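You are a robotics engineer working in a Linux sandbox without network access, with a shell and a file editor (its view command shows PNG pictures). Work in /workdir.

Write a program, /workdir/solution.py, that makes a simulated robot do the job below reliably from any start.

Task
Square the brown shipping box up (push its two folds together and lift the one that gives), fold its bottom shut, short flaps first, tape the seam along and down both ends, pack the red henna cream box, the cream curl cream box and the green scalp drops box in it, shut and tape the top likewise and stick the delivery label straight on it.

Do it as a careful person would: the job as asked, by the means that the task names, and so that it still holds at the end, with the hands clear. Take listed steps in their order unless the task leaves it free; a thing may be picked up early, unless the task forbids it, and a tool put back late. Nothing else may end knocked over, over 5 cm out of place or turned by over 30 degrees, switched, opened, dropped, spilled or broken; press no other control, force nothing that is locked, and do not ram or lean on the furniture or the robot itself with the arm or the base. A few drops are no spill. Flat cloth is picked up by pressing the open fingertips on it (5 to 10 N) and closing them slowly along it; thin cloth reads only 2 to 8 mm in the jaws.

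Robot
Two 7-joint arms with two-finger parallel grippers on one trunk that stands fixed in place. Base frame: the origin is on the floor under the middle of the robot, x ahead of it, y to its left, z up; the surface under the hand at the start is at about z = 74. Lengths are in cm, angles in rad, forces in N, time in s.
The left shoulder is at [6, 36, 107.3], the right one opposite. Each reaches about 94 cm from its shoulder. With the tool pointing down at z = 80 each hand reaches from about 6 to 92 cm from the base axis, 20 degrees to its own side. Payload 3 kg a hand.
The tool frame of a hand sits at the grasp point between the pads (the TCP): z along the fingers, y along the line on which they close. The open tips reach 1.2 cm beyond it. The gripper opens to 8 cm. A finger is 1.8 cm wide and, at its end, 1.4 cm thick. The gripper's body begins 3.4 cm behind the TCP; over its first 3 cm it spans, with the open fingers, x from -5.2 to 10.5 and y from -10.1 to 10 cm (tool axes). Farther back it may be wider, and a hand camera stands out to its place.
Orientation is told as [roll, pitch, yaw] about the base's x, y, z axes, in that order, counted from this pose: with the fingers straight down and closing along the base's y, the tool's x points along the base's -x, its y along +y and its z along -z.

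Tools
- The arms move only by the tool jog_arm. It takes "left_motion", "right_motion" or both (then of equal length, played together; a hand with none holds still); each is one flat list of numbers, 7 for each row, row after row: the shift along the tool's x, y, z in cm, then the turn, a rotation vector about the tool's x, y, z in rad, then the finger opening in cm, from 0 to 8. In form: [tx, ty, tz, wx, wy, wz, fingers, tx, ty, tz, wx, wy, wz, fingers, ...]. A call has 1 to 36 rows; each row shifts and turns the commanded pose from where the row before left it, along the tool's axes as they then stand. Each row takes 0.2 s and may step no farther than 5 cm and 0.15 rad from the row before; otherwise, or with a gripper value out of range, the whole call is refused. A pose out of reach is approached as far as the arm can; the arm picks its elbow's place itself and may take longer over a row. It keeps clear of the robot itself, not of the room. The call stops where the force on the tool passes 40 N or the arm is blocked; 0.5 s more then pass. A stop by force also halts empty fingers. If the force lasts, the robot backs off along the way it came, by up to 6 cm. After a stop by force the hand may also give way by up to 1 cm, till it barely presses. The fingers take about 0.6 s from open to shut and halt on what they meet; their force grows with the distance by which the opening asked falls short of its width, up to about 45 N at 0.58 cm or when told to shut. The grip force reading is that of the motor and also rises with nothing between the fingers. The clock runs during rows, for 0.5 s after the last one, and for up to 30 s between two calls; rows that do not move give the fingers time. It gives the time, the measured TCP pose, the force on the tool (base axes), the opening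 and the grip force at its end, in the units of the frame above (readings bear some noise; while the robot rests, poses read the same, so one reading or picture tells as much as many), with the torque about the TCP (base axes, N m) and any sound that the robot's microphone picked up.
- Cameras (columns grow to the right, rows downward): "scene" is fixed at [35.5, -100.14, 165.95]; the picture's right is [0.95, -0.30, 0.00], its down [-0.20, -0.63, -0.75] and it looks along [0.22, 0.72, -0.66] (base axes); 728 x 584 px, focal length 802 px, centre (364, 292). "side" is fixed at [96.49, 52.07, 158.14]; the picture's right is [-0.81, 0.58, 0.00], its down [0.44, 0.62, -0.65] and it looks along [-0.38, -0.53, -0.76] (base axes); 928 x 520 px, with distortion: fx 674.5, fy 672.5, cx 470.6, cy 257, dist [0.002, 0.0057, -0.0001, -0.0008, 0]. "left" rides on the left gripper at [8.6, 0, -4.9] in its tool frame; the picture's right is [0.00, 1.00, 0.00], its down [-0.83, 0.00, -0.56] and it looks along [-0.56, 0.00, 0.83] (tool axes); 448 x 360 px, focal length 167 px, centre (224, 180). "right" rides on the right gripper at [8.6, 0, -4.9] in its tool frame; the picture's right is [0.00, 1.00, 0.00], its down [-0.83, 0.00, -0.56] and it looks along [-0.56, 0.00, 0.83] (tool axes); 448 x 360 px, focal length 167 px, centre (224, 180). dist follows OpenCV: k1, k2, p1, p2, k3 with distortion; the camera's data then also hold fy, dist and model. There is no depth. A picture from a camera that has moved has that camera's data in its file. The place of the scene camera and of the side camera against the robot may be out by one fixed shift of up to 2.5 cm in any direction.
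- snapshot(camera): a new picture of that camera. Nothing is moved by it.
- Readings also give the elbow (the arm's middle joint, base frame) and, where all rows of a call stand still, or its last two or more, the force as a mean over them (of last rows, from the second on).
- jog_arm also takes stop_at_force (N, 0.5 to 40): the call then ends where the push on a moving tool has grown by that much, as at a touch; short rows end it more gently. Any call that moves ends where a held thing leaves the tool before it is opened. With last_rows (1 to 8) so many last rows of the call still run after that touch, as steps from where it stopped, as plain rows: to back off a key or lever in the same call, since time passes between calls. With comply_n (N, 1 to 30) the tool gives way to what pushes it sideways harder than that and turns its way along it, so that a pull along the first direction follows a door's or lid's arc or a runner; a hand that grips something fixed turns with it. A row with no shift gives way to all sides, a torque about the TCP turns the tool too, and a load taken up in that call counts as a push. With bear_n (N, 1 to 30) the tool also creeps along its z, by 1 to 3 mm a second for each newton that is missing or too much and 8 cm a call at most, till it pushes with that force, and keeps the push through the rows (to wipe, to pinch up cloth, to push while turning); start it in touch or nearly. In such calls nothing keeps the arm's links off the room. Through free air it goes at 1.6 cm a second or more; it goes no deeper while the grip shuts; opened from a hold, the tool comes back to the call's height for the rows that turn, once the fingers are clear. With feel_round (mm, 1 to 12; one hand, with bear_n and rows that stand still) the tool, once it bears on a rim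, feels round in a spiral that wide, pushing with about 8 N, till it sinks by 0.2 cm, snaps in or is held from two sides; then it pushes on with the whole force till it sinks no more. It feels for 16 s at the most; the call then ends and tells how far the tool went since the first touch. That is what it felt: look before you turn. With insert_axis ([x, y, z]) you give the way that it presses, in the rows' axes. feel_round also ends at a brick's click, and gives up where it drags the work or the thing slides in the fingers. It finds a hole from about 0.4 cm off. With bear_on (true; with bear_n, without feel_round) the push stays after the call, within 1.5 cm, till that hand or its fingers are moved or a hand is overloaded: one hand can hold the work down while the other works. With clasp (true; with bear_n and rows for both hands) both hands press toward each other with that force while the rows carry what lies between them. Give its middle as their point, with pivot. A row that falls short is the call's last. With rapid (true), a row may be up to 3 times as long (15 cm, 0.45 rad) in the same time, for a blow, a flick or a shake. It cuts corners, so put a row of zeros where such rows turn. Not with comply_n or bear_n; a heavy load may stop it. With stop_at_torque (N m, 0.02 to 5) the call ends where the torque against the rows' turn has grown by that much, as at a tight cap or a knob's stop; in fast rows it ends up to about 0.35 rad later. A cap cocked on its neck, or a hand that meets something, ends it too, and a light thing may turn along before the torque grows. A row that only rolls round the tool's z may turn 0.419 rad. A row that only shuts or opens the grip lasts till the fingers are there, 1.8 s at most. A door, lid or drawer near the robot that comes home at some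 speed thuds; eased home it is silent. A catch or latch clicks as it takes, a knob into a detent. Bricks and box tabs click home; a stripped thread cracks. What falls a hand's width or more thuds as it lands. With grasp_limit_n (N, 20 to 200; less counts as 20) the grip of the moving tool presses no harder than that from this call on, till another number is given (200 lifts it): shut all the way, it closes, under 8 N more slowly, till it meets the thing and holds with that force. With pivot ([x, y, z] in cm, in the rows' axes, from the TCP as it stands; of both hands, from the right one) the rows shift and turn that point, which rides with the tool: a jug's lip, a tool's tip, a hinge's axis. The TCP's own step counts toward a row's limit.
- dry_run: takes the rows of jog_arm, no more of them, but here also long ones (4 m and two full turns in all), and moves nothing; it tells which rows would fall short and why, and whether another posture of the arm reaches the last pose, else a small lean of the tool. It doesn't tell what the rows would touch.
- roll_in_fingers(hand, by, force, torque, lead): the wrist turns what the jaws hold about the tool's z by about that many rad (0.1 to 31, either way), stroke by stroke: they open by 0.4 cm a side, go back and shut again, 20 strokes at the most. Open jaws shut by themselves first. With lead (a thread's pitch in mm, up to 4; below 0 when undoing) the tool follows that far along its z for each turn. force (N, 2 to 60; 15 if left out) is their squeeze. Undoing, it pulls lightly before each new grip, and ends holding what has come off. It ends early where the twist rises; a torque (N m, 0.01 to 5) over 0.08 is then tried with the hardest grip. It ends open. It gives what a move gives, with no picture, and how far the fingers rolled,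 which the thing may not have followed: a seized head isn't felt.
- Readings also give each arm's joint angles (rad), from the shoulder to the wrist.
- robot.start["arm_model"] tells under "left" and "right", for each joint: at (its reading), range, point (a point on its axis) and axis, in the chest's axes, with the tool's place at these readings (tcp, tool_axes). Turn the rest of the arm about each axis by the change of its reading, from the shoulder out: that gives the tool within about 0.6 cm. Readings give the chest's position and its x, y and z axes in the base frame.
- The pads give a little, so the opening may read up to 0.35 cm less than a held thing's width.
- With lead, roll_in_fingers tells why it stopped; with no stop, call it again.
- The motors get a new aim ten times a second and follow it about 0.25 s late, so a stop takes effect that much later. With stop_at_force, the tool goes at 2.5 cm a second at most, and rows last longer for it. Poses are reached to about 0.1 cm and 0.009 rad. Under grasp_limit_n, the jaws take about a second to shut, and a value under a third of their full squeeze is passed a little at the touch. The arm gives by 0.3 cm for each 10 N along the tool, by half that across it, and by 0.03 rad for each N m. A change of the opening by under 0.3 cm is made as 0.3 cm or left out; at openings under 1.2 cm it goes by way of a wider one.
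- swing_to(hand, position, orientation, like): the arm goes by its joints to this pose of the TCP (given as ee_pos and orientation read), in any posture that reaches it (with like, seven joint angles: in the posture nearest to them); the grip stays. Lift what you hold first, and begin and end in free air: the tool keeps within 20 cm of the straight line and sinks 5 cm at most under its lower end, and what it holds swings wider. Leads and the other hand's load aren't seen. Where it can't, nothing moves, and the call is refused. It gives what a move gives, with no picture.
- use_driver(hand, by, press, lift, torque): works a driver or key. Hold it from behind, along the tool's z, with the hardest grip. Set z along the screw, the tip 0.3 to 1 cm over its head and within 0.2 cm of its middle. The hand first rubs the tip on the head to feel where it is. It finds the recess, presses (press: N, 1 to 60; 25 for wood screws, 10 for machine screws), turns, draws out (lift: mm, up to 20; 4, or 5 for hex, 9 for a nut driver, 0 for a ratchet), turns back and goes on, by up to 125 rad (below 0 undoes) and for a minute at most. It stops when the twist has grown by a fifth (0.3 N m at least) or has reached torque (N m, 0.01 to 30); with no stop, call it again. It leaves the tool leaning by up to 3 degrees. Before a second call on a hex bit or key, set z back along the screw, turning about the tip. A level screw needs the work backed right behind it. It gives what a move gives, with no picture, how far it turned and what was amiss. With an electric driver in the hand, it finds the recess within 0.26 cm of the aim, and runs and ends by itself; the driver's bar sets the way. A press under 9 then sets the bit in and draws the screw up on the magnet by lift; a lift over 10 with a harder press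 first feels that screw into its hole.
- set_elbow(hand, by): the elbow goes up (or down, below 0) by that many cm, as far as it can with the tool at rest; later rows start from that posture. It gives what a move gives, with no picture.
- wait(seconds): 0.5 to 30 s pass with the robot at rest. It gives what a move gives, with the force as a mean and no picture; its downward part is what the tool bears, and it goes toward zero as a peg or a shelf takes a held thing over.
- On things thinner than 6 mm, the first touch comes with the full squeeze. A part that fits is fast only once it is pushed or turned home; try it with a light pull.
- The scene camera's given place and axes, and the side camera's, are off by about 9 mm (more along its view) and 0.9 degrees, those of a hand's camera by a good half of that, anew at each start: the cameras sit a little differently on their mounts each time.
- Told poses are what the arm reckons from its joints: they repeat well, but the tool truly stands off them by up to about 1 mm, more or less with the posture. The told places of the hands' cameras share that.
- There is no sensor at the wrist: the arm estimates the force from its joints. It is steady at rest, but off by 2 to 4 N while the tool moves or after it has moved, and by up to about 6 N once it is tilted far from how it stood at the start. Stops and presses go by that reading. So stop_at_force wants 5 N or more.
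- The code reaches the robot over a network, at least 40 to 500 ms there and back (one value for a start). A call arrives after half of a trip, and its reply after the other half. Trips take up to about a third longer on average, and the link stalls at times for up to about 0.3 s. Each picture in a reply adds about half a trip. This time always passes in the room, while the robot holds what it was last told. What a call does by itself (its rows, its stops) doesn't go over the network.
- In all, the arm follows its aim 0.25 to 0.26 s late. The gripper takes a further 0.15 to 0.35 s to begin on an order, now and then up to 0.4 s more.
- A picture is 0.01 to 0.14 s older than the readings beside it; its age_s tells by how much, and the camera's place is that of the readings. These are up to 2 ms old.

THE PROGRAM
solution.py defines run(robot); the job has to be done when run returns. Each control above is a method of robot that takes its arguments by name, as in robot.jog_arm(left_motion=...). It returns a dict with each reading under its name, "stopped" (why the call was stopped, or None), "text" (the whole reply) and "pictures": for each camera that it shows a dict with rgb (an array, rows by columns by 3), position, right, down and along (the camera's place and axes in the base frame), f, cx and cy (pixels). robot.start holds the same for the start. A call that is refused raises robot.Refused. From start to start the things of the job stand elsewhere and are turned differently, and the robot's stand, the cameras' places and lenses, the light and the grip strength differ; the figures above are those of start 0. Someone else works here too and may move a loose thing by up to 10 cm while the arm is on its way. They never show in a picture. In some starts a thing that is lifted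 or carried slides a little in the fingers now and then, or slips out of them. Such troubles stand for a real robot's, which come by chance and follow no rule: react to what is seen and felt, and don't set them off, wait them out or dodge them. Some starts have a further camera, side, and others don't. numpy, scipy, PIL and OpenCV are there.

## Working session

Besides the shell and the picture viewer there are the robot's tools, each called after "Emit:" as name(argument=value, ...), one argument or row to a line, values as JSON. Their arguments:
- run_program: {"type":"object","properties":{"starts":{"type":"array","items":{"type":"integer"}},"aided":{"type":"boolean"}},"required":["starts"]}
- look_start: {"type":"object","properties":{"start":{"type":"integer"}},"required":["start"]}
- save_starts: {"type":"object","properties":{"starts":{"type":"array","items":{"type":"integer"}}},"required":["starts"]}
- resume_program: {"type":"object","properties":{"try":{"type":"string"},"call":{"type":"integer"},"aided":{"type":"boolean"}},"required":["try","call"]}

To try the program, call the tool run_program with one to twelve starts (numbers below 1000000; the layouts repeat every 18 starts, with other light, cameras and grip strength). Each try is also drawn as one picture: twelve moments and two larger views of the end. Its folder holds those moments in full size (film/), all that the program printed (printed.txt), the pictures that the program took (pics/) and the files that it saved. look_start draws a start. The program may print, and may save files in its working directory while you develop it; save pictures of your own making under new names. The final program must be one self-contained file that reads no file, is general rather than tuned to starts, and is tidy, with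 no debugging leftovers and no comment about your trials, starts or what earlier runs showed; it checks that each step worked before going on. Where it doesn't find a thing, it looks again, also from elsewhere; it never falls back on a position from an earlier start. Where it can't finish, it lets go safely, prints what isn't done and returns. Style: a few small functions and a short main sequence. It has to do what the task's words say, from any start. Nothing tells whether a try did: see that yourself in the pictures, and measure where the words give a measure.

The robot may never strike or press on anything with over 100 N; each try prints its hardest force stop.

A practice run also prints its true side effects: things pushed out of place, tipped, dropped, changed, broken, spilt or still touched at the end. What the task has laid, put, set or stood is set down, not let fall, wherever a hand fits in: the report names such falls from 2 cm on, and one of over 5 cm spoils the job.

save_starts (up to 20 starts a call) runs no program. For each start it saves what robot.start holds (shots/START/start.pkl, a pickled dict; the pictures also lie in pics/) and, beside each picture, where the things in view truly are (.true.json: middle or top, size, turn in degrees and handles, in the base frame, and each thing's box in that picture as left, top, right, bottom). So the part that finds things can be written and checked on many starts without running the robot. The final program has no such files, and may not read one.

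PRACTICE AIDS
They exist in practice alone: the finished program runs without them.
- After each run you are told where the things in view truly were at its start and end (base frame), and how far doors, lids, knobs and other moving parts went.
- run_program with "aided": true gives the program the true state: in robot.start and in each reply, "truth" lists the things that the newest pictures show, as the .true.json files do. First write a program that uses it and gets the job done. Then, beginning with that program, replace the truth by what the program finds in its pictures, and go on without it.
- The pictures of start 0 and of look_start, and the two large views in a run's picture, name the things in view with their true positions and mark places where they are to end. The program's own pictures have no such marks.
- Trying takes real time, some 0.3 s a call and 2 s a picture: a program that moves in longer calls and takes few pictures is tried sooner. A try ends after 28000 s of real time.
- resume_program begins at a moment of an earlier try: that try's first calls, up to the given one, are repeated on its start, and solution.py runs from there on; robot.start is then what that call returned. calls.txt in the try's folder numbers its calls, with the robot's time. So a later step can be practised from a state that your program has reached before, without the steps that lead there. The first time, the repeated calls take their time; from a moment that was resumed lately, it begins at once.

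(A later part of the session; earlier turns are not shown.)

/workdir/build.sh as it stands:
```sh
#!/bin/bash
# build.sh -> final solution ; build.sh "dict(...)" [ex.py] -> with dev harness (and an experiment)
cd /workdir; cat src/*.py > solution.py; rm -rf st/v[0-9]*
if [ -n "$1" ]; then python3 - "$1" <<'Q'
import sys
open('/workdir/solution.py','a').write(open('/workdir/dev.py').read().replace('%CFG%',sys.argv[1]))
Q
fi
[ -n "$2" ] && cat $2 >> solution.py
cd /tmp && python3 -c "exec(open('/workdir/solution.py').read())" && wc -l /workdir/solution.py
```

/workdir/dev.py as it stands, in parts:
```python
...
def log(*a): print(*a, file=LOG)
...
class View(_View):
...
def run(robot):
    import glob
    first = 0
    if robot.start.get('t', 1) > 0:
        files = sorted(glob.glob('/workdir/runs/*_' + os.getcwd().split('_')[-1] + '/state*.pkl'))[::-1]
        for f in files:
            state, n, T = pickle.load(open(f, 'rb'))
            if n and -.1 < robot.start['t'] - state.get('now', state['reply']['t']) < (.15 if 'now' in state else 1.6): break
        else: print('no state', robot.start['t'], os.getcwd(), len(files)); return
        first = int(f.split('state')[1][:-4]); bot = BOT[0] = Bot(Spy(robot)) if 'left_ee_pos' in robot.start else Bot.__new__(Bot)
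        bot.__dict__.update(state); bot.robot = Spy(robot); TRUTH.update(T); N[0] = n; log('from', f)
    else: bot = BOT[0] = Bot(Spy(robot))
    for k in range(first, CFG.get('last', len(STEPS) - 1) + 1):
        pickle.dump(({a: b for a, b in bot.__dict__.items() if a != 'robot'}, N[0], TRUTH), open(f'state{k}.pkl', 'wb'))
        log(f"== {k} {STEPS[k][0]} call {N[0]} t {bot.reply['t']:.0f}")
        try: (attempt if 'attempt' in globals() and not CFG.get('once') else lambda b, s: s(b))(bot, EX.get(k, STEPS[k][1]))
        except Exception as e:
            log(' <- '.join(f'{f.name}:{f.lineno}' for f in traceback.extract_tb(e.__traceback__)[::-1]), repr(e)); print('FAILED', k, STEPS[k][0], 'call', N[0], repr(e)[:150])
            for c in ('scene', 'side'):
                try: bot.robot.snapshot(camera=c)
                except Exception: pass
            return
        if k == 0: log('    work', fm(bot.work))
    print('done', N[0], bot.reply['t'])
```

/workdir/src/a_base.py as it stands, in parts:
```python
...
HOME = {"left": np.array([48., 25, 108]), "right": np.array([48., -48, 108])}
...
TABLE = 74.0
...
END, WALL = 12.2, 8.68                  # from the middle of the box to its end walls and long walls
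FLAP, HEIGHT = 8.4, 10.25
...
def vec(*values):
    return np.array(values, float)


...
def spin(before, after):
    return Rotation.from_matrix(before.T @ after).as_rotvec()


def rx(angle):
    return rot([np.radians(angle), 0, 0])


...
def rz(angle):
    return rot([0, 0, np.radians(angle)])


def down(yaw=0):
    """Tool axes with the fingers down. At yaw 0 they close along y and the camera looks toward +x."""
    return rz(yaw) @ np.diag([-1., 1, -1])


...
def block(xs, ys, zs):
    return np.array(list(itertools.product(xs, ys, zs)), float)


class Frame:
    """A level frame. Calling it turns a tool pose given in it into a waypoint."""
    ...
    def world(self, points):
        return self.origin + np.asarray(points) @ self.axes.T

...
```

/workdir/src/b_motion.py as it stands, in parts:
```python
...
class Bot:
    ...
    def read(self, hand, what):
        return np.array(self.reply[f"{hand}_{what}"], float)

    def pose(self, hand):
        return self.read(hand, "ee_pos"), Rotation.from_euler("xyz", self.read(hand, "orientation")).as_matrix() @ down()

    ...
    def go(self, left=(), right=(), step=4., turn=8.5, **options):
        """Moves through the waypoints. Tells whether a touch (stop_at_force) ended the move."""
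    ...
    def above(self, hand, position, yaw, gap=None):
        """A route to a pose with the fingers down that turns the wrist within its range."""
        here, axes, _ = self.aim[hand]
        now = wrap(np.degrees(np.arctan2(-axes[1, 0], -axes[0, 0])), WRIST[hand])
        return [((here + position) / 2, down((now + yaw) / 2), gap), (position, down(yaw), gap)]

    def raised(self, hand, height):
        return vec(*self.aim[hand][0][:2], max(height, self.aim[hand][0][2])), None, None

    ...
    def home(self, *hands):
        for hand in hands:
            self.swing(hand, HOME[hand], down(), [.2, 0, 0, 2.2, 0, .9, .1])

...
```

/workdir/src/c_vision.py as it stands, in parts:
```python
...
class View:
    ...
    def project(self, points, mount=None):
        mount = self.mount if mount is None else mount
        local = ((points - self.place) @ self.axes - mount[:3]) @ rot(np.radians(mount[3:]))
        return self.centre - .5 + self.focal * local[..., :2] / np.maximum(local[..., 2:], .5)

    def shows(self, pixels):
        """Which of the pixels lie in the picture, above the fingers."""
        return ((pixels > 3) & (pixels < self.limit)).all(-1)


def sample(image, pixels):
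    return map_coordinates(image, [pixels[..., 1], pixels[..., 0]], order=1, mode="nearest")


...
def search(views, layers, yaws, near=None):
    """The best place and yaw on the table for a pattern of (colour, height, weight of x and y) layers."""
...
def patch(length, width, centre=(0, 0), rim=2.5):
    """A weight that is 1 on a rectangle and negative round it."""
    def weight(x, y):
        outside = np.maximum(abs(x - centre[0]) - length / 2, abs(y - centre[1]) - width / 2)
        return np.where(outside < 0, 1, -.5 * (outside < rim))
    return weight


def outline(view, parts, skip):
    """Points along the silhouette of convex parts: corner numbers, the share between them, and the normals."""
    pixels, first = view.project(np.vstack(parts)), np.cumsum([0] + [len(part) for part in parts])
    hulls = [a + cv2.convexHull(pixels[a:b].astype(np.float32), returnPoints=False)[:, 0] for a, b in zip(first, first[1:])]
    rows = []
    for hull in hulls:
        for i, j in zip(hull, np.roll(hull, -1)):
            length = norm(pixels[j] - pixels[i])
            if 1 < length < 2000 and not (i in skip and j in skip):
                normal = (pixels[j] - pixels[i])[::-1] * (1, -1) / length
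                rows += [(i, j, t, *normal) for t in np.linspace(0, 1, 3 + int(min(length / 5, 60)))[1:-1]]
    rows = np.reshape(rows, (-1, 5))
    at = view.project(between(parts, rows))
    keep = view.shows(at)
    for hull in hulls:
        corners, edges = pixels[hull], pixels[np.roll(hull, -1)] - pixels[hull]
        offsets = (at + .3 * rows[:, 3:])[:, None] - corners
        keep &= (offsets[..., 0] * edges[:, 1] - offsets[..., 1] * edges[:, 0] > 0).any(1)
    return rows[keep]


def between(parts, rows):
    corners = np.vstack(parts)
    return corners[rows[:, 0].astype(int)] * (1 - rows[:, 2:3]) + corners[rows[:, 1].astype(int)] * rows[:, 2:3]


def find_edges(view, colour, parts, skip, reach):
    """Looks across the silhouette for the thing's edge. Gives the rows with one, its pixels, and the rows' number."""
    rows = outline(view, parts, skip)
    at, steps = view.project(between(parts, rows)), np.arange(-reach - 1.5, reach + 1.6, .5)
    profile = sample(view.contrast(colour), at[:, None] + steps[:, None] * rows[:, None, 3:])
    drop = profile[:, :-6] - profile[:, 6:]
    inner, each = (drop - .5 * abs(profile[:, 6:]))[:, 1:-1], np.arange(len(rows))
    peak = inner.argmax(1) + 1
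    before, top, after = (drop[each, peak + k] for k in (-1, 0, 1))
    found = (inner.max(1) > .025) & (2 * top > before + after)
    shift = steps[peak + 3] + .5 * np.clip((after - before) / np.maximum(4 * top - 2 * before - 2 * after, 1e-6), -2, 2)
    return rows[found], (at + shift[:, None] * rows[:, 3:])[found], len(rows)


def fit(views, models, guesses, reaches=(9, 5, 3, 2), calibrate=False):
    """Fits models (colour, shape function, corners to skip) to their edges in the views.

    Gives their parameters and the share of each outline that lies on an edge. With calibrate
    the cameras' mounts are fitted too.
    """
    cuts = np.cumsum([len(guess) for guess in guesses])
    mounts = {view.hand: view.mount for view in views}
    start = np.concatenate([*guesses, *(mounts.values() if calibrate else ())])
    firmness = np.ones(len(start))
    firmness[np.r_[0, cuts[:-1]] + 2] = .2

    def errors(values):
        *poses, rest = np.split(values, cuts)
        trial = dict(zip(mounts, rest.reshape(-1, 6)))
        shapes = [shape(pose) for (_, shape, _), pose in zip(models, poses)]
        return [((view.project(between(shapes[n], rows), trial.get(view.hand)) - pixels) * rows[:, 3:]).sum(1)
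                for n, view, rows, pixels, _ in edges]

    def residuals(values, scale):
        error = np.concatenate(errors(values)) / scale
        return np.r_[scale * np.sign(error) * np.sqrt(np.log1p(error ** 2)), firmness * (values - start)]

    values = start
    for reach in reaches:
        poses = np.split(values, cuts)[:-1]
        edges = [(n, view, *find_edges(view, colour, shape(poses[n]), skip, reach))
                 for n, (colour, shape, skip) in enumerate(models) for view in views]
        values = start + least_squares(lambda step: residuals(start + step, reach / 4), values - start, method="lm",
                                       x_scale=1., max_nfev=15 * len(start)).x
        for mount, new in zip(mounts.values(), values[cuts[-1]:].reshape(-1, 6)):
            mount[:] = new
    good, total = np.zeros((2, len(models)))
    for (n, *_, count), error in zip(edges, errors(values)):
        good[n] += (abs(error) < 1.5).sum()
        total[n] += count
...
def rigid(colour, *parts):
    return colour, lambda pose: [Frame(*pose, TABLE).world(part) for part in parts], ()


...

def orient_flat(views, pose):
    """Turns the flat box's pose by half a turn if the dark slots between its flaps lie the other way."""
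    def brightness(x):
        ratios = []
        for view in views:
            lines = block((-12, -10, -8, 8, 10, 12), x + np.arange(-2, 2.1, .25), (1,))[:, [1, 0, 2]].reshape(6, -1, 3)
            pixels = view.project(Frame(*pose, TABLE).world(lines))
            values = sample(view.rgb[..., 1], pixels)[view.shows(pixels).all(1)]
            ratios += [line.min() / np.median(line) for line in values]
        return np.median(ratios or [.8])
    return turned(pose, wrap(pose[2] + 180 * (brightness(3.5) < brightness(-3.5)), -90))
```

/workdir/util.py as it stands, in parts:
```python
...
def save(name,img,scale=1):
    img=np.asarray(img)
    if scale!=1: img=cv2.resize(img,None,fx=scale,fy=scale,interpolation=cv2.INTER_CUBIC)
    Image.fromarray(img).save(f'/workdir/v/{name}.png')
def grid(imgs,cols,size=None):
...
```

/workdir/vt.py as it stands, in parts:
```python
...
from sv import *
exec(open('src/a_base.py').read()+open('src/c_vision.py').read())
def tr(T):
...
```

```bash
cd /workdir; cat > nv.py <<'P'
# offline access to notes
import pickle,glob,sys,os
src=''.join(open(f).read() for f in sorted(glob.glob('/workdir/src/*.py'))); exec(src)
def load(f):
    d=pickle.load(open(f,'rb')); d['V']=[View(*v) for v in d['views']]; d['f']=f.split('runs/')[-1]; return d
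def notes(pat): return [load(f) for p in pat.split(',') for f in sorted(glob.glob('/workdir/runs/'+p))]
def sheet(ims,cols,w=None,name='a'):
    if w: ims=[cv2.resize(i,(w,int(w*i.shape[0]/i.shape[1])),interpolation=cv2.INTER_AREA if w<i.shape[1] else cv2.INTER_CUBIC) for i in ims]
    ims=list(ims)+[ims[0]*0]*(-len(ims)%cols)
    cv2.imwrite(f'/workdir/v/{name}.png',np.vstack([np.hstack(ims[k:k+cols]) for k in range(0,len(ims),cols)])[...,::-1])
def pic(d,k,g=.7): return np.ascontiguousarray((255*(d['views'][k][1]['rgb']/255.)**g).astype('u1'))
def txt(i,t): cv2.putText(i,t,(3,14),0,.45,(255,255,0),1); return i
def fm(v,n=1): return ','.join('%.*f'%(n,x) for x in np.atleast_1d(v))
P
python3 - <<'P'
exec(open('/workdir/nv.py').read())
D=notes('057_start0/n063*,057_start0/n075*,057_start0/n086*,057_start0/n103*,057_start0/n141*,057_start0/n221*,057_start0/n251*,057_start0/n306*')
sheet([txt(pic(d,k)[:250],d['f'][11:-4]) for d in D for k in (0,1)],4,390)
P
```

```text
(no output)
```

View /workdir/v/a.png

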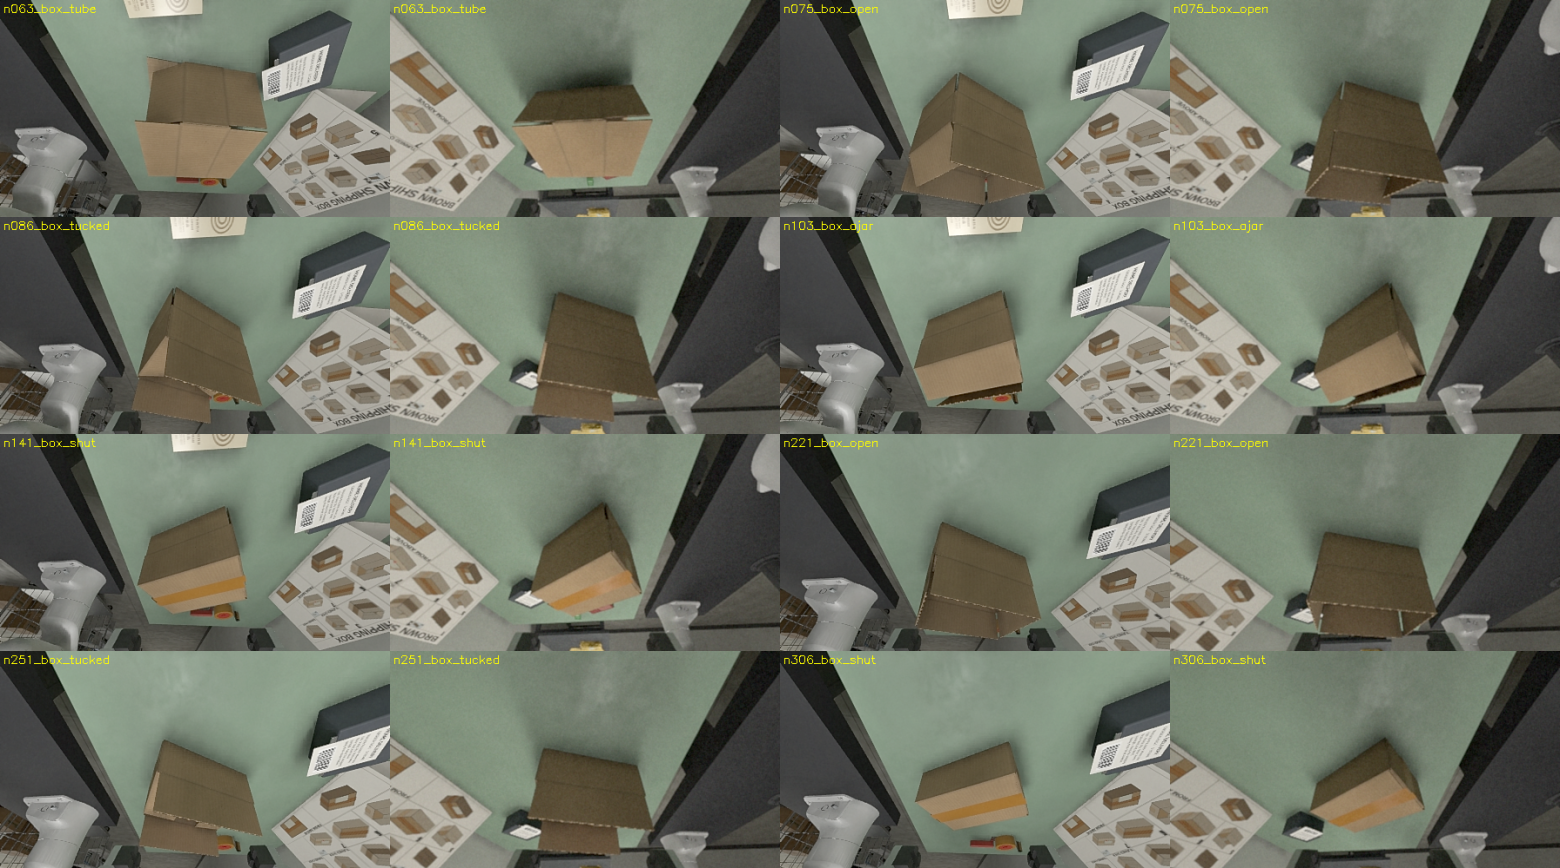

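```bash
cd /workdir; python3 - <<'P'
s=open('src/c_vision.py').read()
s=s.replace("def outline(view, parts, skip):","def outline(view, parts):").replace(" and not (i in skip and j in skip)","")
s=s.replace("def find_edges(view, colour, parts, skip, reach):","def find_edges(view, colour, parts, reach):").replace("outline(view, parts, skip)","outline(view, parts)")
s=s.replace("(colour, shape function, corners to skip)","(colour, shape function)").replace("(_, shape, _), pose","(_, shape), pose")
s=s.replace("shape(poses[n]), skip, reach","shape(poses[n]), reach").replace("(colour, shape, skip)","(colour, shape)")
s=s.replace("for part in parts], ()","for part in parts]")
s=s.replace('''    firmness = np.ones(len(start))
    firmness[np.r_[0, cuts[:-1]] + 2] = .2
''','''    firmness = np.concatenate([np.where(np.arange(len(guess)) < 2, 1, .2) for guess in guesses] + [np.ones(len(start) - cuts[-1])])
''')
s=s.replace('''def orient_flat(''','''def box_parts(skew, flaps, depth):
    """The walls and the upper flaps, from the middle of the rim. The flaps are those at -x, +x, -y and +y."""
    along, across = vec(1, 0, 0), rz(-skew)[:, 1]
    parts = [block((-END - .1, END + .1), (-WALL - .12, WALL + .12), (-depth, 0)) @ [along, across, (0, 0, 1)]]
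    hinges = [(-END * along - (0, 0, .33), -across, 8.25), (END * along - (0, 0, .33), across, 8.25),
              (-WALL * across, along, 11.8), (WALL * across, -along, 11.8)]
    for (middle, axis, half), angle in zip(hinges, flaps):
        axes = np.array([axis, np.cross((0, 0, 1), axis), (0, 0, 1)])
        parts.append(middle + block((-half, half), (-.17, .17), (0, 8.5)) @ rx(angle) @ axes)
    return parts


def box_model(rim):
    """A box's pose is x, y, yaw, skew and the angles of its upper flaps. Without a rim height it lies on its side."""
    def standing(pose):
        return [Frame(*pose[:3], rim).world(part) for part in box_parts(pose[3], pose[4:], rim - TABLE)]

    def lying(pose):
        frame = Frame(*pose[:3], TABLE + .25 + WALL * np.cos(np.radians(pose[3])))
        return [frame.world((part + (0, 0, 5.05)) @ rx(-90)) for part in box_parts(pose[3], pose[4:], FLAP + HEIGHT)]

    return "card", standing if rim else lying


def box_pattern(rim):
    length, width, heights = (24.6, 17.6, (TABLE + 1, rim - 1)) if rim else (25, 27, (TABLE + 3, TABLE + 15))
    return [("card", height, patch(length, width)) for height in heights], range(-60, 61, 8) if rim else range(-120, -59, 8)


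def orient_flat(''')
open('src/c_vision.py','w').write(s)
P
cat > bt.py <<'P'
exec(open('/workdir/nv.py').read()); import time
FL={'tube':(27,0,0,0),'open':(0,0,0,0),'tucked':(90,90,0,0),'ajar':(90,90,50,50),'shut':(90,90,90,90)}
def truth(d):
    st=d['tag'][4:]; t=d['true']['tube' if st=='tube' else 'box'].copy()
    if st=='tube': t[:2]+=(rz(t[2])@(-8.5+8.6*np.cos(np.radians(t[3])),0,0))[:2]; t[3]=90-t[3]
    else: t[3]=np.degrees(np.arctan(t[3]))
    return st,t
def draw(d,k,parts):
    i=cv2.resize(pic(d,k)[:250],None,fx=2,fy=2,interpolation=cv2.INTER_CUBIC); v=d['V'][k]
    for p in v.project(between(parts,outline(v,parts))): cv2.circle(i,tuple(((p+.5)*2-.5).round().astype(int)),1,(255,0,255),-1)
    return txt(i[60:,150:750].copy(),d['f'])
if __name__=='__main__':
    rng=np.random.default_rng(0); ims=[]
    for d in notes(sys.argv[1]):
        st,t=truth(d); rim=None if st=='tube' else d['rim']; M=box_model(rim); t0=time.time()
        g,sc=search(d['V'],*box_pattern(rim),t+rng.normal(0,3,4))
        fl=FL[st] if not(st=='open' and t[3]>6) else (27,0,0,0); sk=12 if fl[0]==27 else 0
        (p,),(q,)=fit(d['V'],[M],[np.r_[g,sk,fl]],(16,9,5,3,2))
        print(d['f'][4:-4].ljust(26),'search',fm(g-t[:3]),'%.2f'%sc,'| fit',fm(p[:4]-t,2),'fl',fm(p[4:],0),'q%.2f t%.1f'%(q,time.time()-t0))
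        ims+=[draw(d,k,M[1](p)) for k in (0,1)]
    if len(sys.argv)>2: sheet(eval('ims['+sys.argv[2]+']'),3,500)
P
python3 bt.py '057*/n*box_*' 0:6
```

```text
start0/n063_box_tube       search 0.2,1.9,-4.0 0.85 | fit 0.29,-0.17,-0.16,-0.36 fl 25,2,1,-5 q0.78 t0.3
start0/n075_box_open       search 0.5,-0.3,-3.0 0.78 | fit 0.09,0.06,-0.99,-1.43 fl 23,2,-4,-1 q0.82 t0.3
start0/n086_box_tucked     search -0.2,-0.0,-2.0 0.82 | fit -0.06,-0.03,-0.49,-1.03 fl 90,90,0,-0 q0.75 t0.3
start0/n095_box_ajar       search -0.2,-0.0,-2.0 0.84 | fit 0.02,-0.02,-0.89,-0.78 fl 90,90,47,48 q0.77 t0.3
start0/n103_box_ajar       search -0.2,-0.1,-2.0 0.84 | fit -0.07,-0.11,0.64,1.68 fl 90,90,47,47 q0.83 t0.3
start0/n141_box_shut       search -0.2,0.3,-2.0 0.73 | fit -0.01,-0.05,0.96,1.71 fl 90,90,90,90 q0.80 t0.3
start0/n149_box_shut       search -0.3,-0.2,-4.0 0.71 | fit -0.17,0.01,-1.00,1.20 fl 90,90,88,91 q0.74 t0.4
start0/n168_box_open       search -0.5,0.1,-3.0 0.81 | fit -0.14,0.15,-2.72,-0.96 fl -1,-1,-0,-0 q0.63 t0.3
start0/n176_box_open       search 0.3,-0.1,-1.0 0.82 | fit -0.02,0.05,-1.71,-0.61 fl 1,0,-2,0 q0.67 t0.3
start0/n197_box_open       search 0.3,-0.1,-1.0 0.81 | fit 0.04,-0.03,-1.51,-0.30 fl 1,1,-1,1 q0.63 t0.4
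start0/n221_box_open       search 0.2,-0.2,-1.0 0.82 | fit -0.02,0.07,-2.23,-0.60 fl 2,0,-0,-0 q0.69 t0.6
start0/n242_box_open       search 0.2,-0.2,-1.0 0.82 | fit -0.02,0.03,-1.65,-0.92 fl 1,-0,-0,0 q0.63 t0.7
start0/n251_box_tucked     search 0.2,-0.2,0.0 0.82 | fit -0.03,0.08,-0.58,0.14 fl 90,90,2,2 q0.78 t0.3
start0/n260_box_ajar       search 0.2,-0.4,0.0 0.84 | fit 0.01,0.11,-0.96,0.45 fl 90,90,47,63 q0.81 t0.4
start0/n268_box_ajar       search -0.1,-0.2,-2.0 0.84 | fit -0.04,-0.07,0.96,1.35 fl 90,90,47,47 q0.88 t0.3
start0/n306_box_shut       search -0.0,-0.2,-2.0 0.74 | fit -0.01,-0.00,0.79,1.67 fl 90,90,90,90 q0.89 t0.3
start0/n314_box_shut       search -0.0,0.6,2.0 0.75 | fit -0.06,0.05,-0.30,-1.87 fl 90,90,89,90 q0.94 t0.3
start0/n346_box_shut       search 0.0,0.3,3.0 0.62 | fit 0.03,-0.03,-0.12,-1.29 fl 90,90,90,90 q0.92 t0.3
start13/n087_box_tube      search 0.7,2.0,-1.0 0.85 | fit 0.23,0.01,0.25,-0.88 fl 26,3,1,-3 q0.84 t0.3
start5/n065_box_tube       search 0.8,1.7,0.0 0.85 | fit 0.19,-0.15,0.49,-0.71 fl 23,4,-0,-3 q0.70 t0.3
start5/n077_box_open       search 0.1,0.1,-3.0 0.78 | fit 0.07,0.10,-1.33,-2.31 fl 22,-0,-8,-1 q0.80 t0.3
start5/n086_box_tucked     search 0.1,0.1,-1.0 0.83 | fit 0.01,0.16,-0.98,-1.77 fl 90,90,-1,-1 q0.79 t0.3
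start5/n095_box_ajar       search -0.4,0.1,-1.0 0.83 | fit -0.02,0.14,-0.85,-1.09 fl 90,90,47,62 q0.75 t0.3
start5/n103_box_ajar       search 0.0,0.2,-2.0 0.84 | fit 0.03,-0.00,1.75,1.41 fl 90,90,47,47 q0.82 t0.3
start5/n141_box_shut       search 0.0,0.0,-3.0 0.73 | fit 0.06,0.11,0.24,2.15 fl 90,90,93,90 q0.83 t0.5
start5/n149_box_shut       search -0.0,-0.1,-1.0 0.72 | fit 0.08,0.07,-1.41,-2.97 fl 90,90,90,90 q0.76 t0.3
start5/n168_box_open       search 0.5,0.1,0.0 0.82 | fit 0.05,0.09,-2.10,-2.81 fl -1,-1,-4,-0 q0.59 t0.5
```

```bash
cd /workdir; python3 - <<'P'
import sys; sys.argv=['']; __name__='x'
exec(open('/workdir/bt.py').read())
ims=[]
for d in notes('057_start0/n168*,057_start5/n149*'):
    st,t=truth(d); parts=box_model(d['rim'])[1](np.r_[t,FL[st]]); print(t)
    for k in (0,1):
        v=d['V'][k]; P=v.project(between(parts,outline(v,parts))); c=P.mean(0).astype(int); x0,y0=c[0]-95,max(c[1]-80,0)
        i=cv2.resize(pic(d,k)[y0:y0+160,x0:x0+190],None,fx=4,fy=4,interpolation=cv2.INTER_CUBIC)
        for p in P: cv2.circle(i,tuple(((p-(x0,y0)+.5)*4-.5).round().astype(int)),1,(255,0,255),-1)
        ims.append(i)
sheet(ims,2,700)
P
```

```text
[ 49.95       -15.1         -9.          -1.38353798]
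[ 53.55       -13.9        -19.           2.25050551]
```

View /workdir/v/a.png

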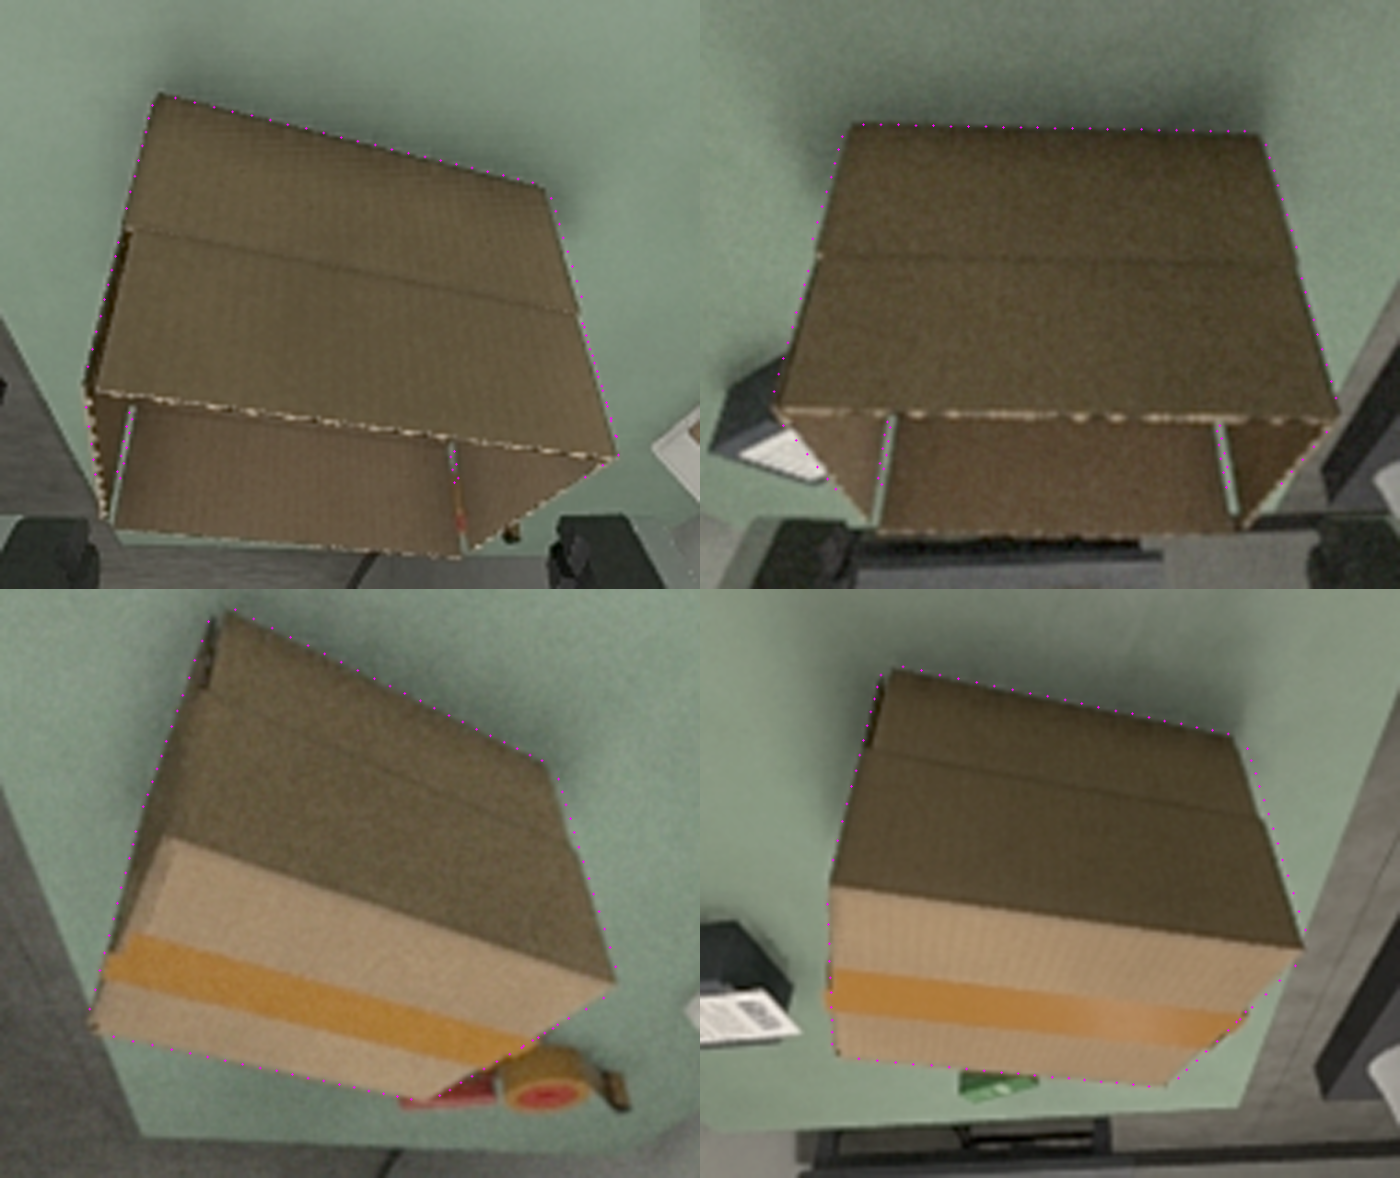

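```bash
cd /workdir; python3 - <<'P'
s=open('src/c_vision.py').read()
a=s.index("def box_parts"); b=s.index("def box_pattern")
s=s[:a]+'''DIM = [12.2, 8.8, 8.15, 11.65, 8.5, .33, 12.37, 8.5, 0]
def box_parts(skew, flaps, on_flaps):
    """The walls and the flaps, from the middle of the rim. The upper flaps are those at -x, +x, -y and +y."""
    along, across, up = vec(1, 0, 0), rz(-skew)[:, 1], vec(0, 0, 1)
    walls = np.vstack([block((-x, x), (-y, y), (-10.1, DIM[8])) for x, y in ((DIM[0], DIM[1]), (DIM[6], DIM[7]))])
    parts = [walls @ [along, across, up]]
    hinges = [(-END * along - DIM[5] * up, -across, DIM[2]), (END * along - DIM[5] * up, across, DIM[2]),
              (-WALL * across, along, DIM[3]), (WALL * across, -along, DIM[3])]
    for (middle, axis, half), angle in zip(hinges, flaps):
        flap, axes = block((-half, half), (-.17, .17), (0, DIM[4])), [axis, np.cross(up, axis), up]
        parts += [middle + flap @ rx(angle) @ axes] + [(middle + flap @ axes) * (1, 1, -1) - 10.1 * up] * on_flaps
    return parts


def box_model(rim):
    """A box's pose is x, y, yaw, skew and the angles of its upper flaps. Without a rim height it lies on its side."""
    def standing(pose):
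        return [Frame(*pose[:3], rim).world(part) for part in box_parts(pose[3], pose[4:], rim > TABLE + 15)]

    def lying(pose):
        frame = Frame(*pose[:3], TABLE + .25 + WALL * np.cos(np.radians(pose[3])))
        return [frame.world((part + (0, 0, 5.05)) @ rx(-90)) for part in box_parts(pose[3], pose[4:], True)]

    return "card", standing if rim else lying


'''+s[b:]
open('src/c_vision.py','w').write(s)
P
cat > bc.py <<'P'
import sys; A=sys.argv; __name__='x'
exec(open('/workdir/bt.py').read())
D=[d for d in notes(A[1]) if 'tube' not in d['tag']]
P=[]
for d in D:
    st,t=truth(d); fl=FL[st] if not(st=='open' and t[3]>6) else (25,0,0,0)
    (p,),_=fit(d['V'],[box_model(d['rim'])],[np.r_[t,fl]],(3,2)); P.append(np.r_[t,p[4:]])
for it in range(3):
    E=[(d,p,v,*find_edges(v,'card',box_model(d['rim'])[1](p),2)[:2]) for d,p in zip(D,P) for v in d['V']]
    D0=np.array(DIM,float)
    def res(x):
        DIM[:]=x
        return np.r_[np.concatenate([((v.project(between(box_model(d['rim'])[1](p),r))-px)*r[:,3:]).sum(1) for d,p,v,r,px in E]),(x-D0)*3]
    r=least_squares(res,D0,loss='cauchy',f_scale=.5); DIM[:]=r.x; print(fm(r.x,2),np.median(abs(r.fun)))
P
python3 bc.py '057*/n*box_*'
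```

```text
12.01,8.71,7.85,11.61,8.48,0.24,12.22,8.18,-0.08 0.4584098458156618
11.99,8.71,7.70,11.61,8.48,0.25,12.23,8.02,-0.11 0.46674025586608914
11.98,8.72,7.42,11.62,8.48,0.24,12.22,8.05,-0.11 0.4587188473799328
```

```bash
cd /workdir; sed -i 's/^DIM = .*/DIM = [12, 8.72, 7.9, 11.6, 8.5, .25, 12.22, 8.1, -.1]/' src/c_vision.py; python3 bt.py '057*/n*box_*' | cut -c1-26,55-
```

```text
start0/n063_box_tube      fit 0.30,0.00,-0.30,-0.17 fl 26,2,2,-5 q0.86 t0.3
start0/n075_box_open       fit 0.04,0.09,-0.10,0.86 fl 24,3,-4,1 q0.78 t0.3
start0/n086_box_tucked    | fit -0.01,-0.04,-0.11,0.34 fl 90,90,0,1 q0.78 t0.5
start0/n095_box_ajar      | fit 0.02,-0.05,-0.01,0.33 fl 90,90,47,48 q0.76 t0.5
start0/n103_box_ajar      | fit -0.03,0.00,-0.50,0.29 fl 90,90,47,48 q0.81 t0.4
start0/n141_box_shut       fit 0.02,-0.03,-0.23,0.43 fl 90,90,89,91 q0.79 t0.4
start0/n149_box_shut      | fit -0.07,0.06,0.20,0.66 fl 90,90,85,87 q0.82 t0.3
start0/n168_box_open       fit -0.05,0.07,-0.78,-0.63 fl -1,-1,0,-1 q0.76 t0.4
start0/n176_box_open       fit -0.04,-0.03,-0.13,0.59 fl -1,0,-0,1 q0.74 t0.4
start0/n197_box_open       fit 0.01,-0.02,-0.36,0.79 fl -0,1,0,1 q0.75 t0.4
start0/n221_box_open       fit 0.02,-0.02,-0.57,-0.07 fl -2,1,-2,0 q0.74 t0.4
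start0/n242_box_open       fit -0.01,-0.04,-0.33,0.13 fl -1,0,-1,1 q0.73 t0.4
start0/n251_box_tucked    fit 0.04,-0.03,0.44,1.13 fl 90,90,2,3 q0.89 t0.3
start0/n260_box_ajar      fit 0.05,0.02,0.05,1.00 fl 90,90,47,63 q0.87 t0.4
start0/n268_box_ajar      | fit -0.07,-0.06,0.09,0.13 fl 90,90,47,47 q0.94 t0.3
start0/n306_box_shut      | fit -0.02,0.07,-0.00,0.17 fl 90,90,88,90 q0.92 t0.4
start0/n314_box_shut      fit -0.02,0.08,0.24,-0.26 fl 90,90,89,87 q0.95 t0.3
start0/n346_box_shut      it 0.00,0.04,0.42,0.25 fl 90,90,89,87 q0.98 t0.3
start13/n087_box_tube     fit 0.22,0.15,0.12,-0.27 fl 27,-0,1,-4 q0.89 t0.3
start5/n065_box_tube      it 0.26,0.09,0.51,-0.66 fl 24,3,1,-4 q0.84 t0.4
start5/n077_box_open      fit 0.03,0.11,-0.45,-0.52 fl 22,1,-8,-0 q0.77 t0.4
start5/n086_box_tucked    fit 0.03,0.10,-0.17,-0.58 fl 90,89,-0,-0 q0.80 t0.4
start5/n095_box_ajar       fit 0.00,0.09,0.12,-0.30 fl 90,90,47,62 q0.79 t0.4
start5/n103_box_ajar      fit 0.05,0.10,0.75,0.73 fl 90,90,47,47 q0.82 t0.3
start5/n141_box_shut      fit 0.04,0.06,0.04,-0.19 fl 90,91,90,89 q0.87 t0.3
start5/n149_box_shut      | fit 0.07,0.06,-0.28,-0.93 fl 90,90,90,88 q0.81 t0.3
start5/n168_box_open      it -0.04,0.07,-0.18,-1.81 fl -1,-1,-3,1 q0.72 t0.4
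```

```bash
cd /workdir; python3 - <<'P'
exec(open('/workdir/nv.py').read())
D=notes('057_start0/n114*,057_start0/n119*,057_start0/n127*,057_start0/n193*,057_start0/n134*,057_start0/n136*,057_start0/n299*,057_start0/n301*,057_start0/n217*,057_start0/n238*,057_start0/n321*,057_start0/n327*')
sheet([txt(pic(d,0)[:290],d['f'][11:-4]) for d in D],4,400)
P
```

```text
(no output)
```

View /workdir/v/a.png

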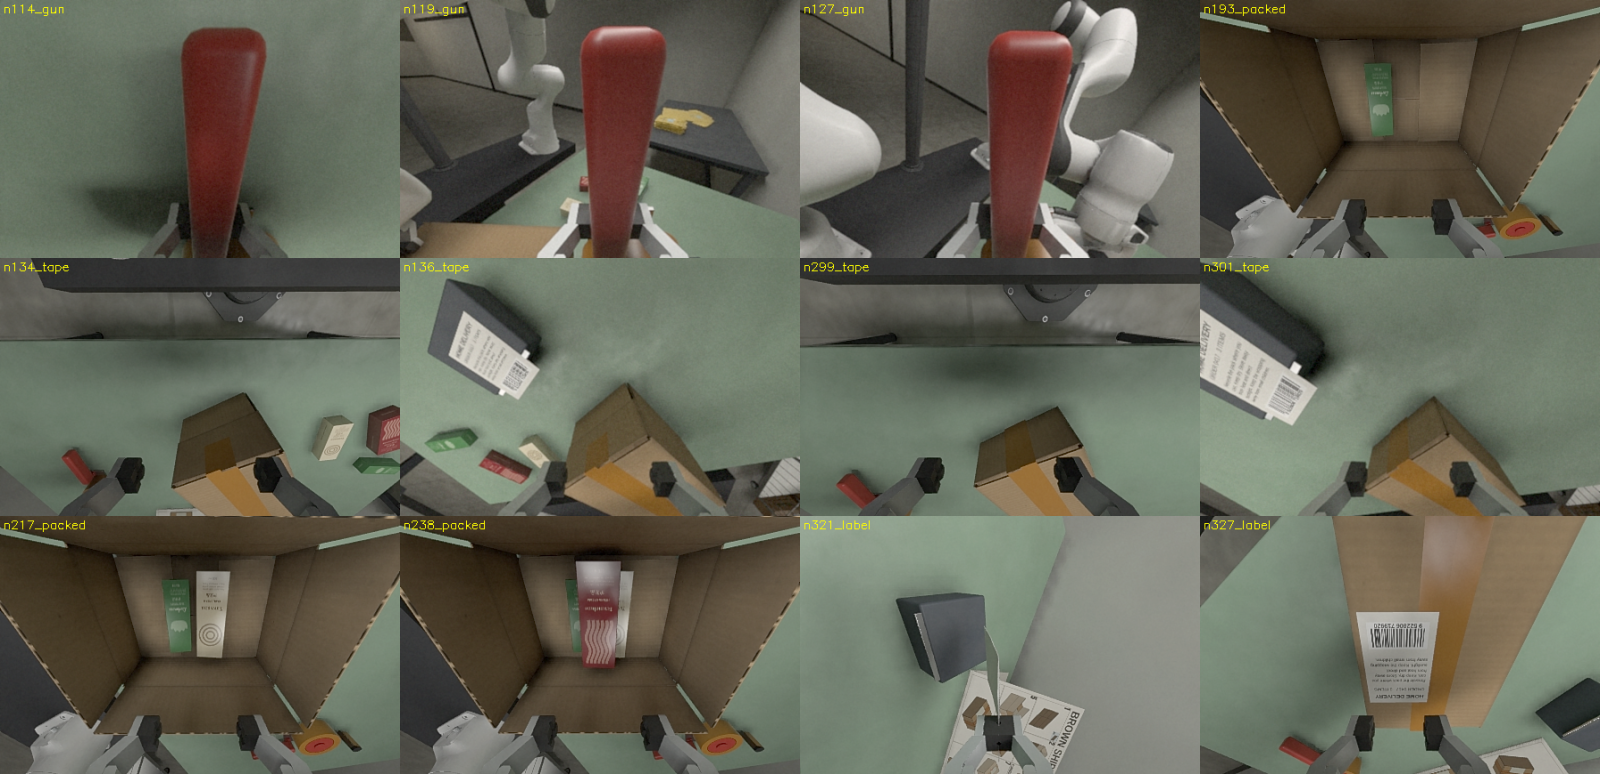

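```bash
cd /workdir; cat > ex.py <<'P'
def ex_probe(bot):
    bot.go(right=[bot.raised("right", 108)] + bot.above("right", HOME["right"], 0), left=[bot.raised("left", 112)])
    bot.home("left")
    seen=set()
    for mx,my,yaw in ((52,-18.5,-79),(52,-18.5,-90),(49,-20,-100),(56,-18,-80),(56,-24,-90),(48,-14,-90)):
        row=[]
        for off,beta in ((0,0),(-6,0),(-9,0),(-9,15),(-9,30)):
            p,R,_=Frame(mx,my,yaw,TABLE+17.3)(2+off,-11.55,0,rz(-beta)@rx(90)@down())
            P,A,_=bot.aim['left']
            r=bot.robot.r.dry_run(left_motion=[*map(float,(p-P)@A),*map(float,spin(A,R)),6.])
            t=r['text'].replace('\n',' ')
            row.append(t[:330])
            log(mx,my,yaw,off,beta,t[:400])
EX[3] = ex_probe
P
git -C /workdir status >/dev/null 2>&1 || (git init -q . && printf 'runs\nshots\npics\nv\nst\nstart0\n__pycache__\n' > .gitignore); git add -A >/dev/null; git -c user.name=a -c user.email=a@b commit -qm wip; ./build.sh "dict(last=3,truth=1,once=1)" ex.py; grep "== 3" runs/057_start13/log.txt
```

```text
1185 /workdir/solution.py
== 3 standing the box call 83 t 144bash: git: command not found
bash: git: command not found
bash: git: command not found
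```

Emit:
resume_program(
  try="057_start13",
  call=83,
  aided=true,
)

```text
start 13: the program ran to its end; ended at 151 s after 32 calls; force stops 0; side effects: none; picture: runs/058_start13/film.png
truly, at the start (base frame, cm): brown shipping box middle [59.2, -21.8, 74.2], turned -1.0 degrees; red henna cream box middle [48.0, 1.5, 75.8], turned 91.0 degrees; brown shipping box inside top [59.1, -26.3, 82.8], turned -1.0 degrees; cream curl cream box middle [72.3, 10.1, 75.9], turned -93.0 degrees; green scalp drops box middle [49.9, 19.4, 75.8], turned -23.0 degrees; delivery label middle [68.7, -0.5, 81.5], turned -88.0 degrees; brown shipping box left wall middle [55.7, -21.8, 74.9], turned to 2.0 degrees (shut 90.0, open 0.0); brown shipping box left bottom flap middle [55.6, -30.8, 74.9], turned to 0.0 degrees (shut 90.0, open 0.0); brown shipping box front bottom flap middle [59.1, -31.2, 74.2], turned to 0.0 degrees (shut 90.0, open 0.0); brown shipping box left top flap middle [55.8, -12.8, 74.9], turned to 0.0 degrees (shut 90.0, open 0.0); brown shipping box front top flap middle [59.3, -12.5, 74.2], turned to 0.0 degrees (shut 90.0, open 0.0); brown shipping box back wall middle [76.2, -22.0, 75.2], turned to 178.0 degrees (shut 90.0, open 0.0); brown shipping box back bottom flap middle [76.1, -31.4, 75.2], turned to 0.0 degrees (shut 90.0, open 0.0); brown shipping box back top flap middle [76.3, -12.7, 75.2], turned to 0.0 degrees (shut 90.0, open 0.0); label feeder middle [71.3, -0.4, 77.7], turned -88.0 degrees; brown shipping box right bottom flap middle [79.6, -31.1, 74.5], turned to -0.0 degrees (shut 90.0, open 0.0)
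truly, at the end (base frame, cm): brown shipping box middle [51.4, -16.2, 74.4], turned -79.0 degrees; red henna cream box middle [61.0, 19.0, 75.8], turned -30.0 degrees; brown shipping box inside top [47.3, -17.1, 83.2], turned -79.0 degrees; cream curl cream box middle [72.3, 10.1, 75.9], turned -93.0 degrees; green scalp drops box middle [49.9, 19.4, 75.8], turned -23.0 degrees; delivery label middle [68.7, -0.5, 81.5], turned -88.0 degrees; brown shipping box right bottom flap middle [45.6, -31.7, 83.1], turned to 0.2 degrees (shut 90.0, open 0.0); brown shipping box back bottom flap middle [43.4, -21.6, 91.7], turned to -1.0 degrees (shut 90.0, open 0.0); brown shipping box right wall middle [54.4, -29.9, 82.9], turned to 77.5 degrees (shut 90.0, open 0.0); brown shipping box back wall middle [52.5, -19.7, 91.4], turned to 102.5 degrees (shut 90.0, open 0.0); brown shipping box right top flap middle [63.2, -28.1, 82.6], turned to -0.0 degrees (shut 90.0, open 0.0); brown shipping box back top flap middle [61.7, -17.9, 91.2], turned to 0.0 degrees (shut 90.0, open 0.0); brown shipping box left wall middle [49.6, -6.0, 83.0], turned to 77.5 degrees (shut 90.0, open 0.0); brown shipping box left top flap middle [58.4, -4.3, 82.7], turned to 0.2 degrees (shut 90.0, open 0.0); red tape gun middle [71.7, -62.1, 76.9], turned 3.0 degrees; brown shipping box left bottom flap middle [41.6, -9.5, 82.7], turned to 26.2 degrees (shut 90.0, open 0.0)
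truly, parts that move: brown shipping box left wall turns from 90 (shut) to 0 (open) degrees: 2 at the start, 2 to 96.6 on the way, 77.5 at the end; brown shipping box left bottom flap turns from 90 (shut) to 0 (open) degrees: 0 at the start, 0 to 54.1 on the way, 26.2 at the end; brown shipping box front bottom flap turns from 90 (shut) to 0 (open) degrees: 0 at the start, -3.8 to 0 on the way, -3.8 at the end; brown shipping box left top flap turns from 90 (shut) to 0 (open) degrees: 0 at the start, 0 to 0.2 on the way, 0.2 at the end; brown shipping box front top flap turns from 90 (shut) to 0 (open) degrees: 0 at the start, 0 to 0.5 on the way, 0.5 at the end; brown shipping box back wall turns from 90 (shut) to 0 (open) degrees: 178 at the start, 83.4 to 178 on the way, 102.5 at the end; brown shipping box back bottom flap turns from 90 (shut) to 0 (open) degrees: 0 at the start, -5 to 0.4 on the way, -1 at the end; brown shipping box back top flap turns from 90 (shut) to 0 (open) degrees: 0 at the start, 0 to 0 on the way, 0 at the end
done 85 149.0
```

```bash
cd /workdir; rm -f .gitignore; mkdir -p bak; cp -r src bak/src_057; d=$(ls -d runs/* | tail -1); tail -30 $d/log.txt | cut -c1-230 | head -30
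```

```text
52 -18.5 -79 0 0 every row is in reach
52 -18.5 -79 -6 0 every row is in reach
52 -18.5 -79 -9 0 every row is in reach
52 -18.5 -79 -9 15 every row is in reach
52 -18.5 -79 -9 30 every row is in reach
52 -18.5 -90 0 0 every row is in reach
52 -18.5 -90 -6 0 every row is in reach
52 -18.5 -90 -9 0 every row is in reach
52 -18.5 -90 -9 15 every row is in reach
52 -18.5 -90 -9 30 every row is in reach
49 -20 -100 0 0 every row is in reach
49 -20 -100 -6 0 every row is in reach
49 -20 -100 -9 0 every row is in reach
49 -20 -100 -9 15 every row is in reach
49 -20 -100 -9 30 every row is in reach
56 -18 -80 0 0 every row is in reach
56 -18 -80 -6 0 every row is in reach
56 -18 -80 -9 0 every row is in reach
56 -18 -80 -9 15 every row is in reach
56 -18 -80 -9 30 every row is in reach
56 -24 -90 0 0 every row is in reach
56 -24 -90 -6 0 every row is in reach
56 -24 -90 -9 0 every row is in reach
56 -24 -90 -9 15 every row is in reach
56 -24 -90 -9 30 every row is in reach
48 -14 -90 0 0 every row is in reach
48 -14 -90 -6 0 every row is in reach
48 -14 -90 -9 0 every row is in reach
48 -14 -90 -9 15 every row is in reach
48 -14 -90 -9 30 every row is in reach
```

```bash
cd /workdir; python3 - <<'P'
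exec(open('/workdir/nv.py').read())
def prof(d,B,pts):
    out=[]
    for v in d['V']:
        Y=np.log(v.rgb[...,0]/v.rgb[...,2]); f=lambda y:v.project(B.world(pts+(0,y,0)))
        out.append(np.where(v.shows(f(0)),sample(Y,f(0))-np.minimum(sample(Y,f(5)),sample(Y,f(-5))),np.nan))
    return out
for d in notes('057*/n*_tape*,057_start0/n141*,057_start0/n306*,057_start5/n141*'):
    B=Frame(*d['true']['box'][:3],d['rim'])
    if d['tag']=='tape':
        s=-1 if d['views'][0][0]=='left' else 1
        print(d['f'],'end',fm(prof(d,B,block((s*12.4,),(0,),-np.arange(.5,10,.75)))[0],2))
    else:
        for o in prof(d,B,block(np.arange(-11,11.1,2),(0,),(.25,))): print(d['f'],'seam',fm(o,2))
P
```

```text
057_start0/n134_tape.pkl end nan,nan,nan,nan,nan,0.71,0.75,0.27,0.00,-0.02,-0.01,-0.02,-0.02
057_start0/n136_tape.pkl end nan,nan,nan,0.43,0.53,0.45,0.55,0.12,0.01,0.05,0.03,-0.02,0.07
057_start0/n299_tape.pkl end nan,nan,nan,nan,0.63,0.58,0.56,0.56,0.53,0.52,0.52,0.62,1.00
057_start0/n301_tape.pkl end nan,nan,nan,0.42,0.52,0.45,0.44,0.41,0.52,0.40,0.40,0.57,0.65
057_start5/n134_tape.pkl end 1.06,0.77,1.03,0.79,0.80,0.80,0.78,0.40,0.04,-0.10,0.06,0.06,0.01
057_start5/n136_tape.pkl end nan,nan,0.53,0.52,0.52,0.52,0.49,0.28,-0.00,0.02,0.02,0.02,0.03
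057_start0/n141_box_shut.pkl seam 0.78,0.82,0.93,0.92,0.91,0.91,0.85,0.88,0.89,0.89,0.95,0.93
057_start0/n141_box_shut.pkl seam 0.51,0.31,0.20,0.19,0.50,0.67,0.71,0.76,0.84,0.82,0.84,1.00
057_start0/n306_box_shut.pkl seam 0.81,0.80,0.89,0.90,0.91,0.91,0.88,0.91,0.89,0.91,0.94,0.91
057_start0/n306_box_shut.pkl seam 0.53,0.43,0.30,0.30,0.51,0.60,0.69,0.72,0.81,0.85,0.79,0.85
057_start5/n141_box_shut.pkl seam 0.79,0.81,0.90,0.90,0.98,0.90,0.90,0.89,0.89,0.92,0.89,0.95
057_start5/n141_box_shut.pkl seam 0.58,0.36,0.19,0.18,0.44,0.64,0.73,0.76,0.80,0.82,0.81,0.93
```

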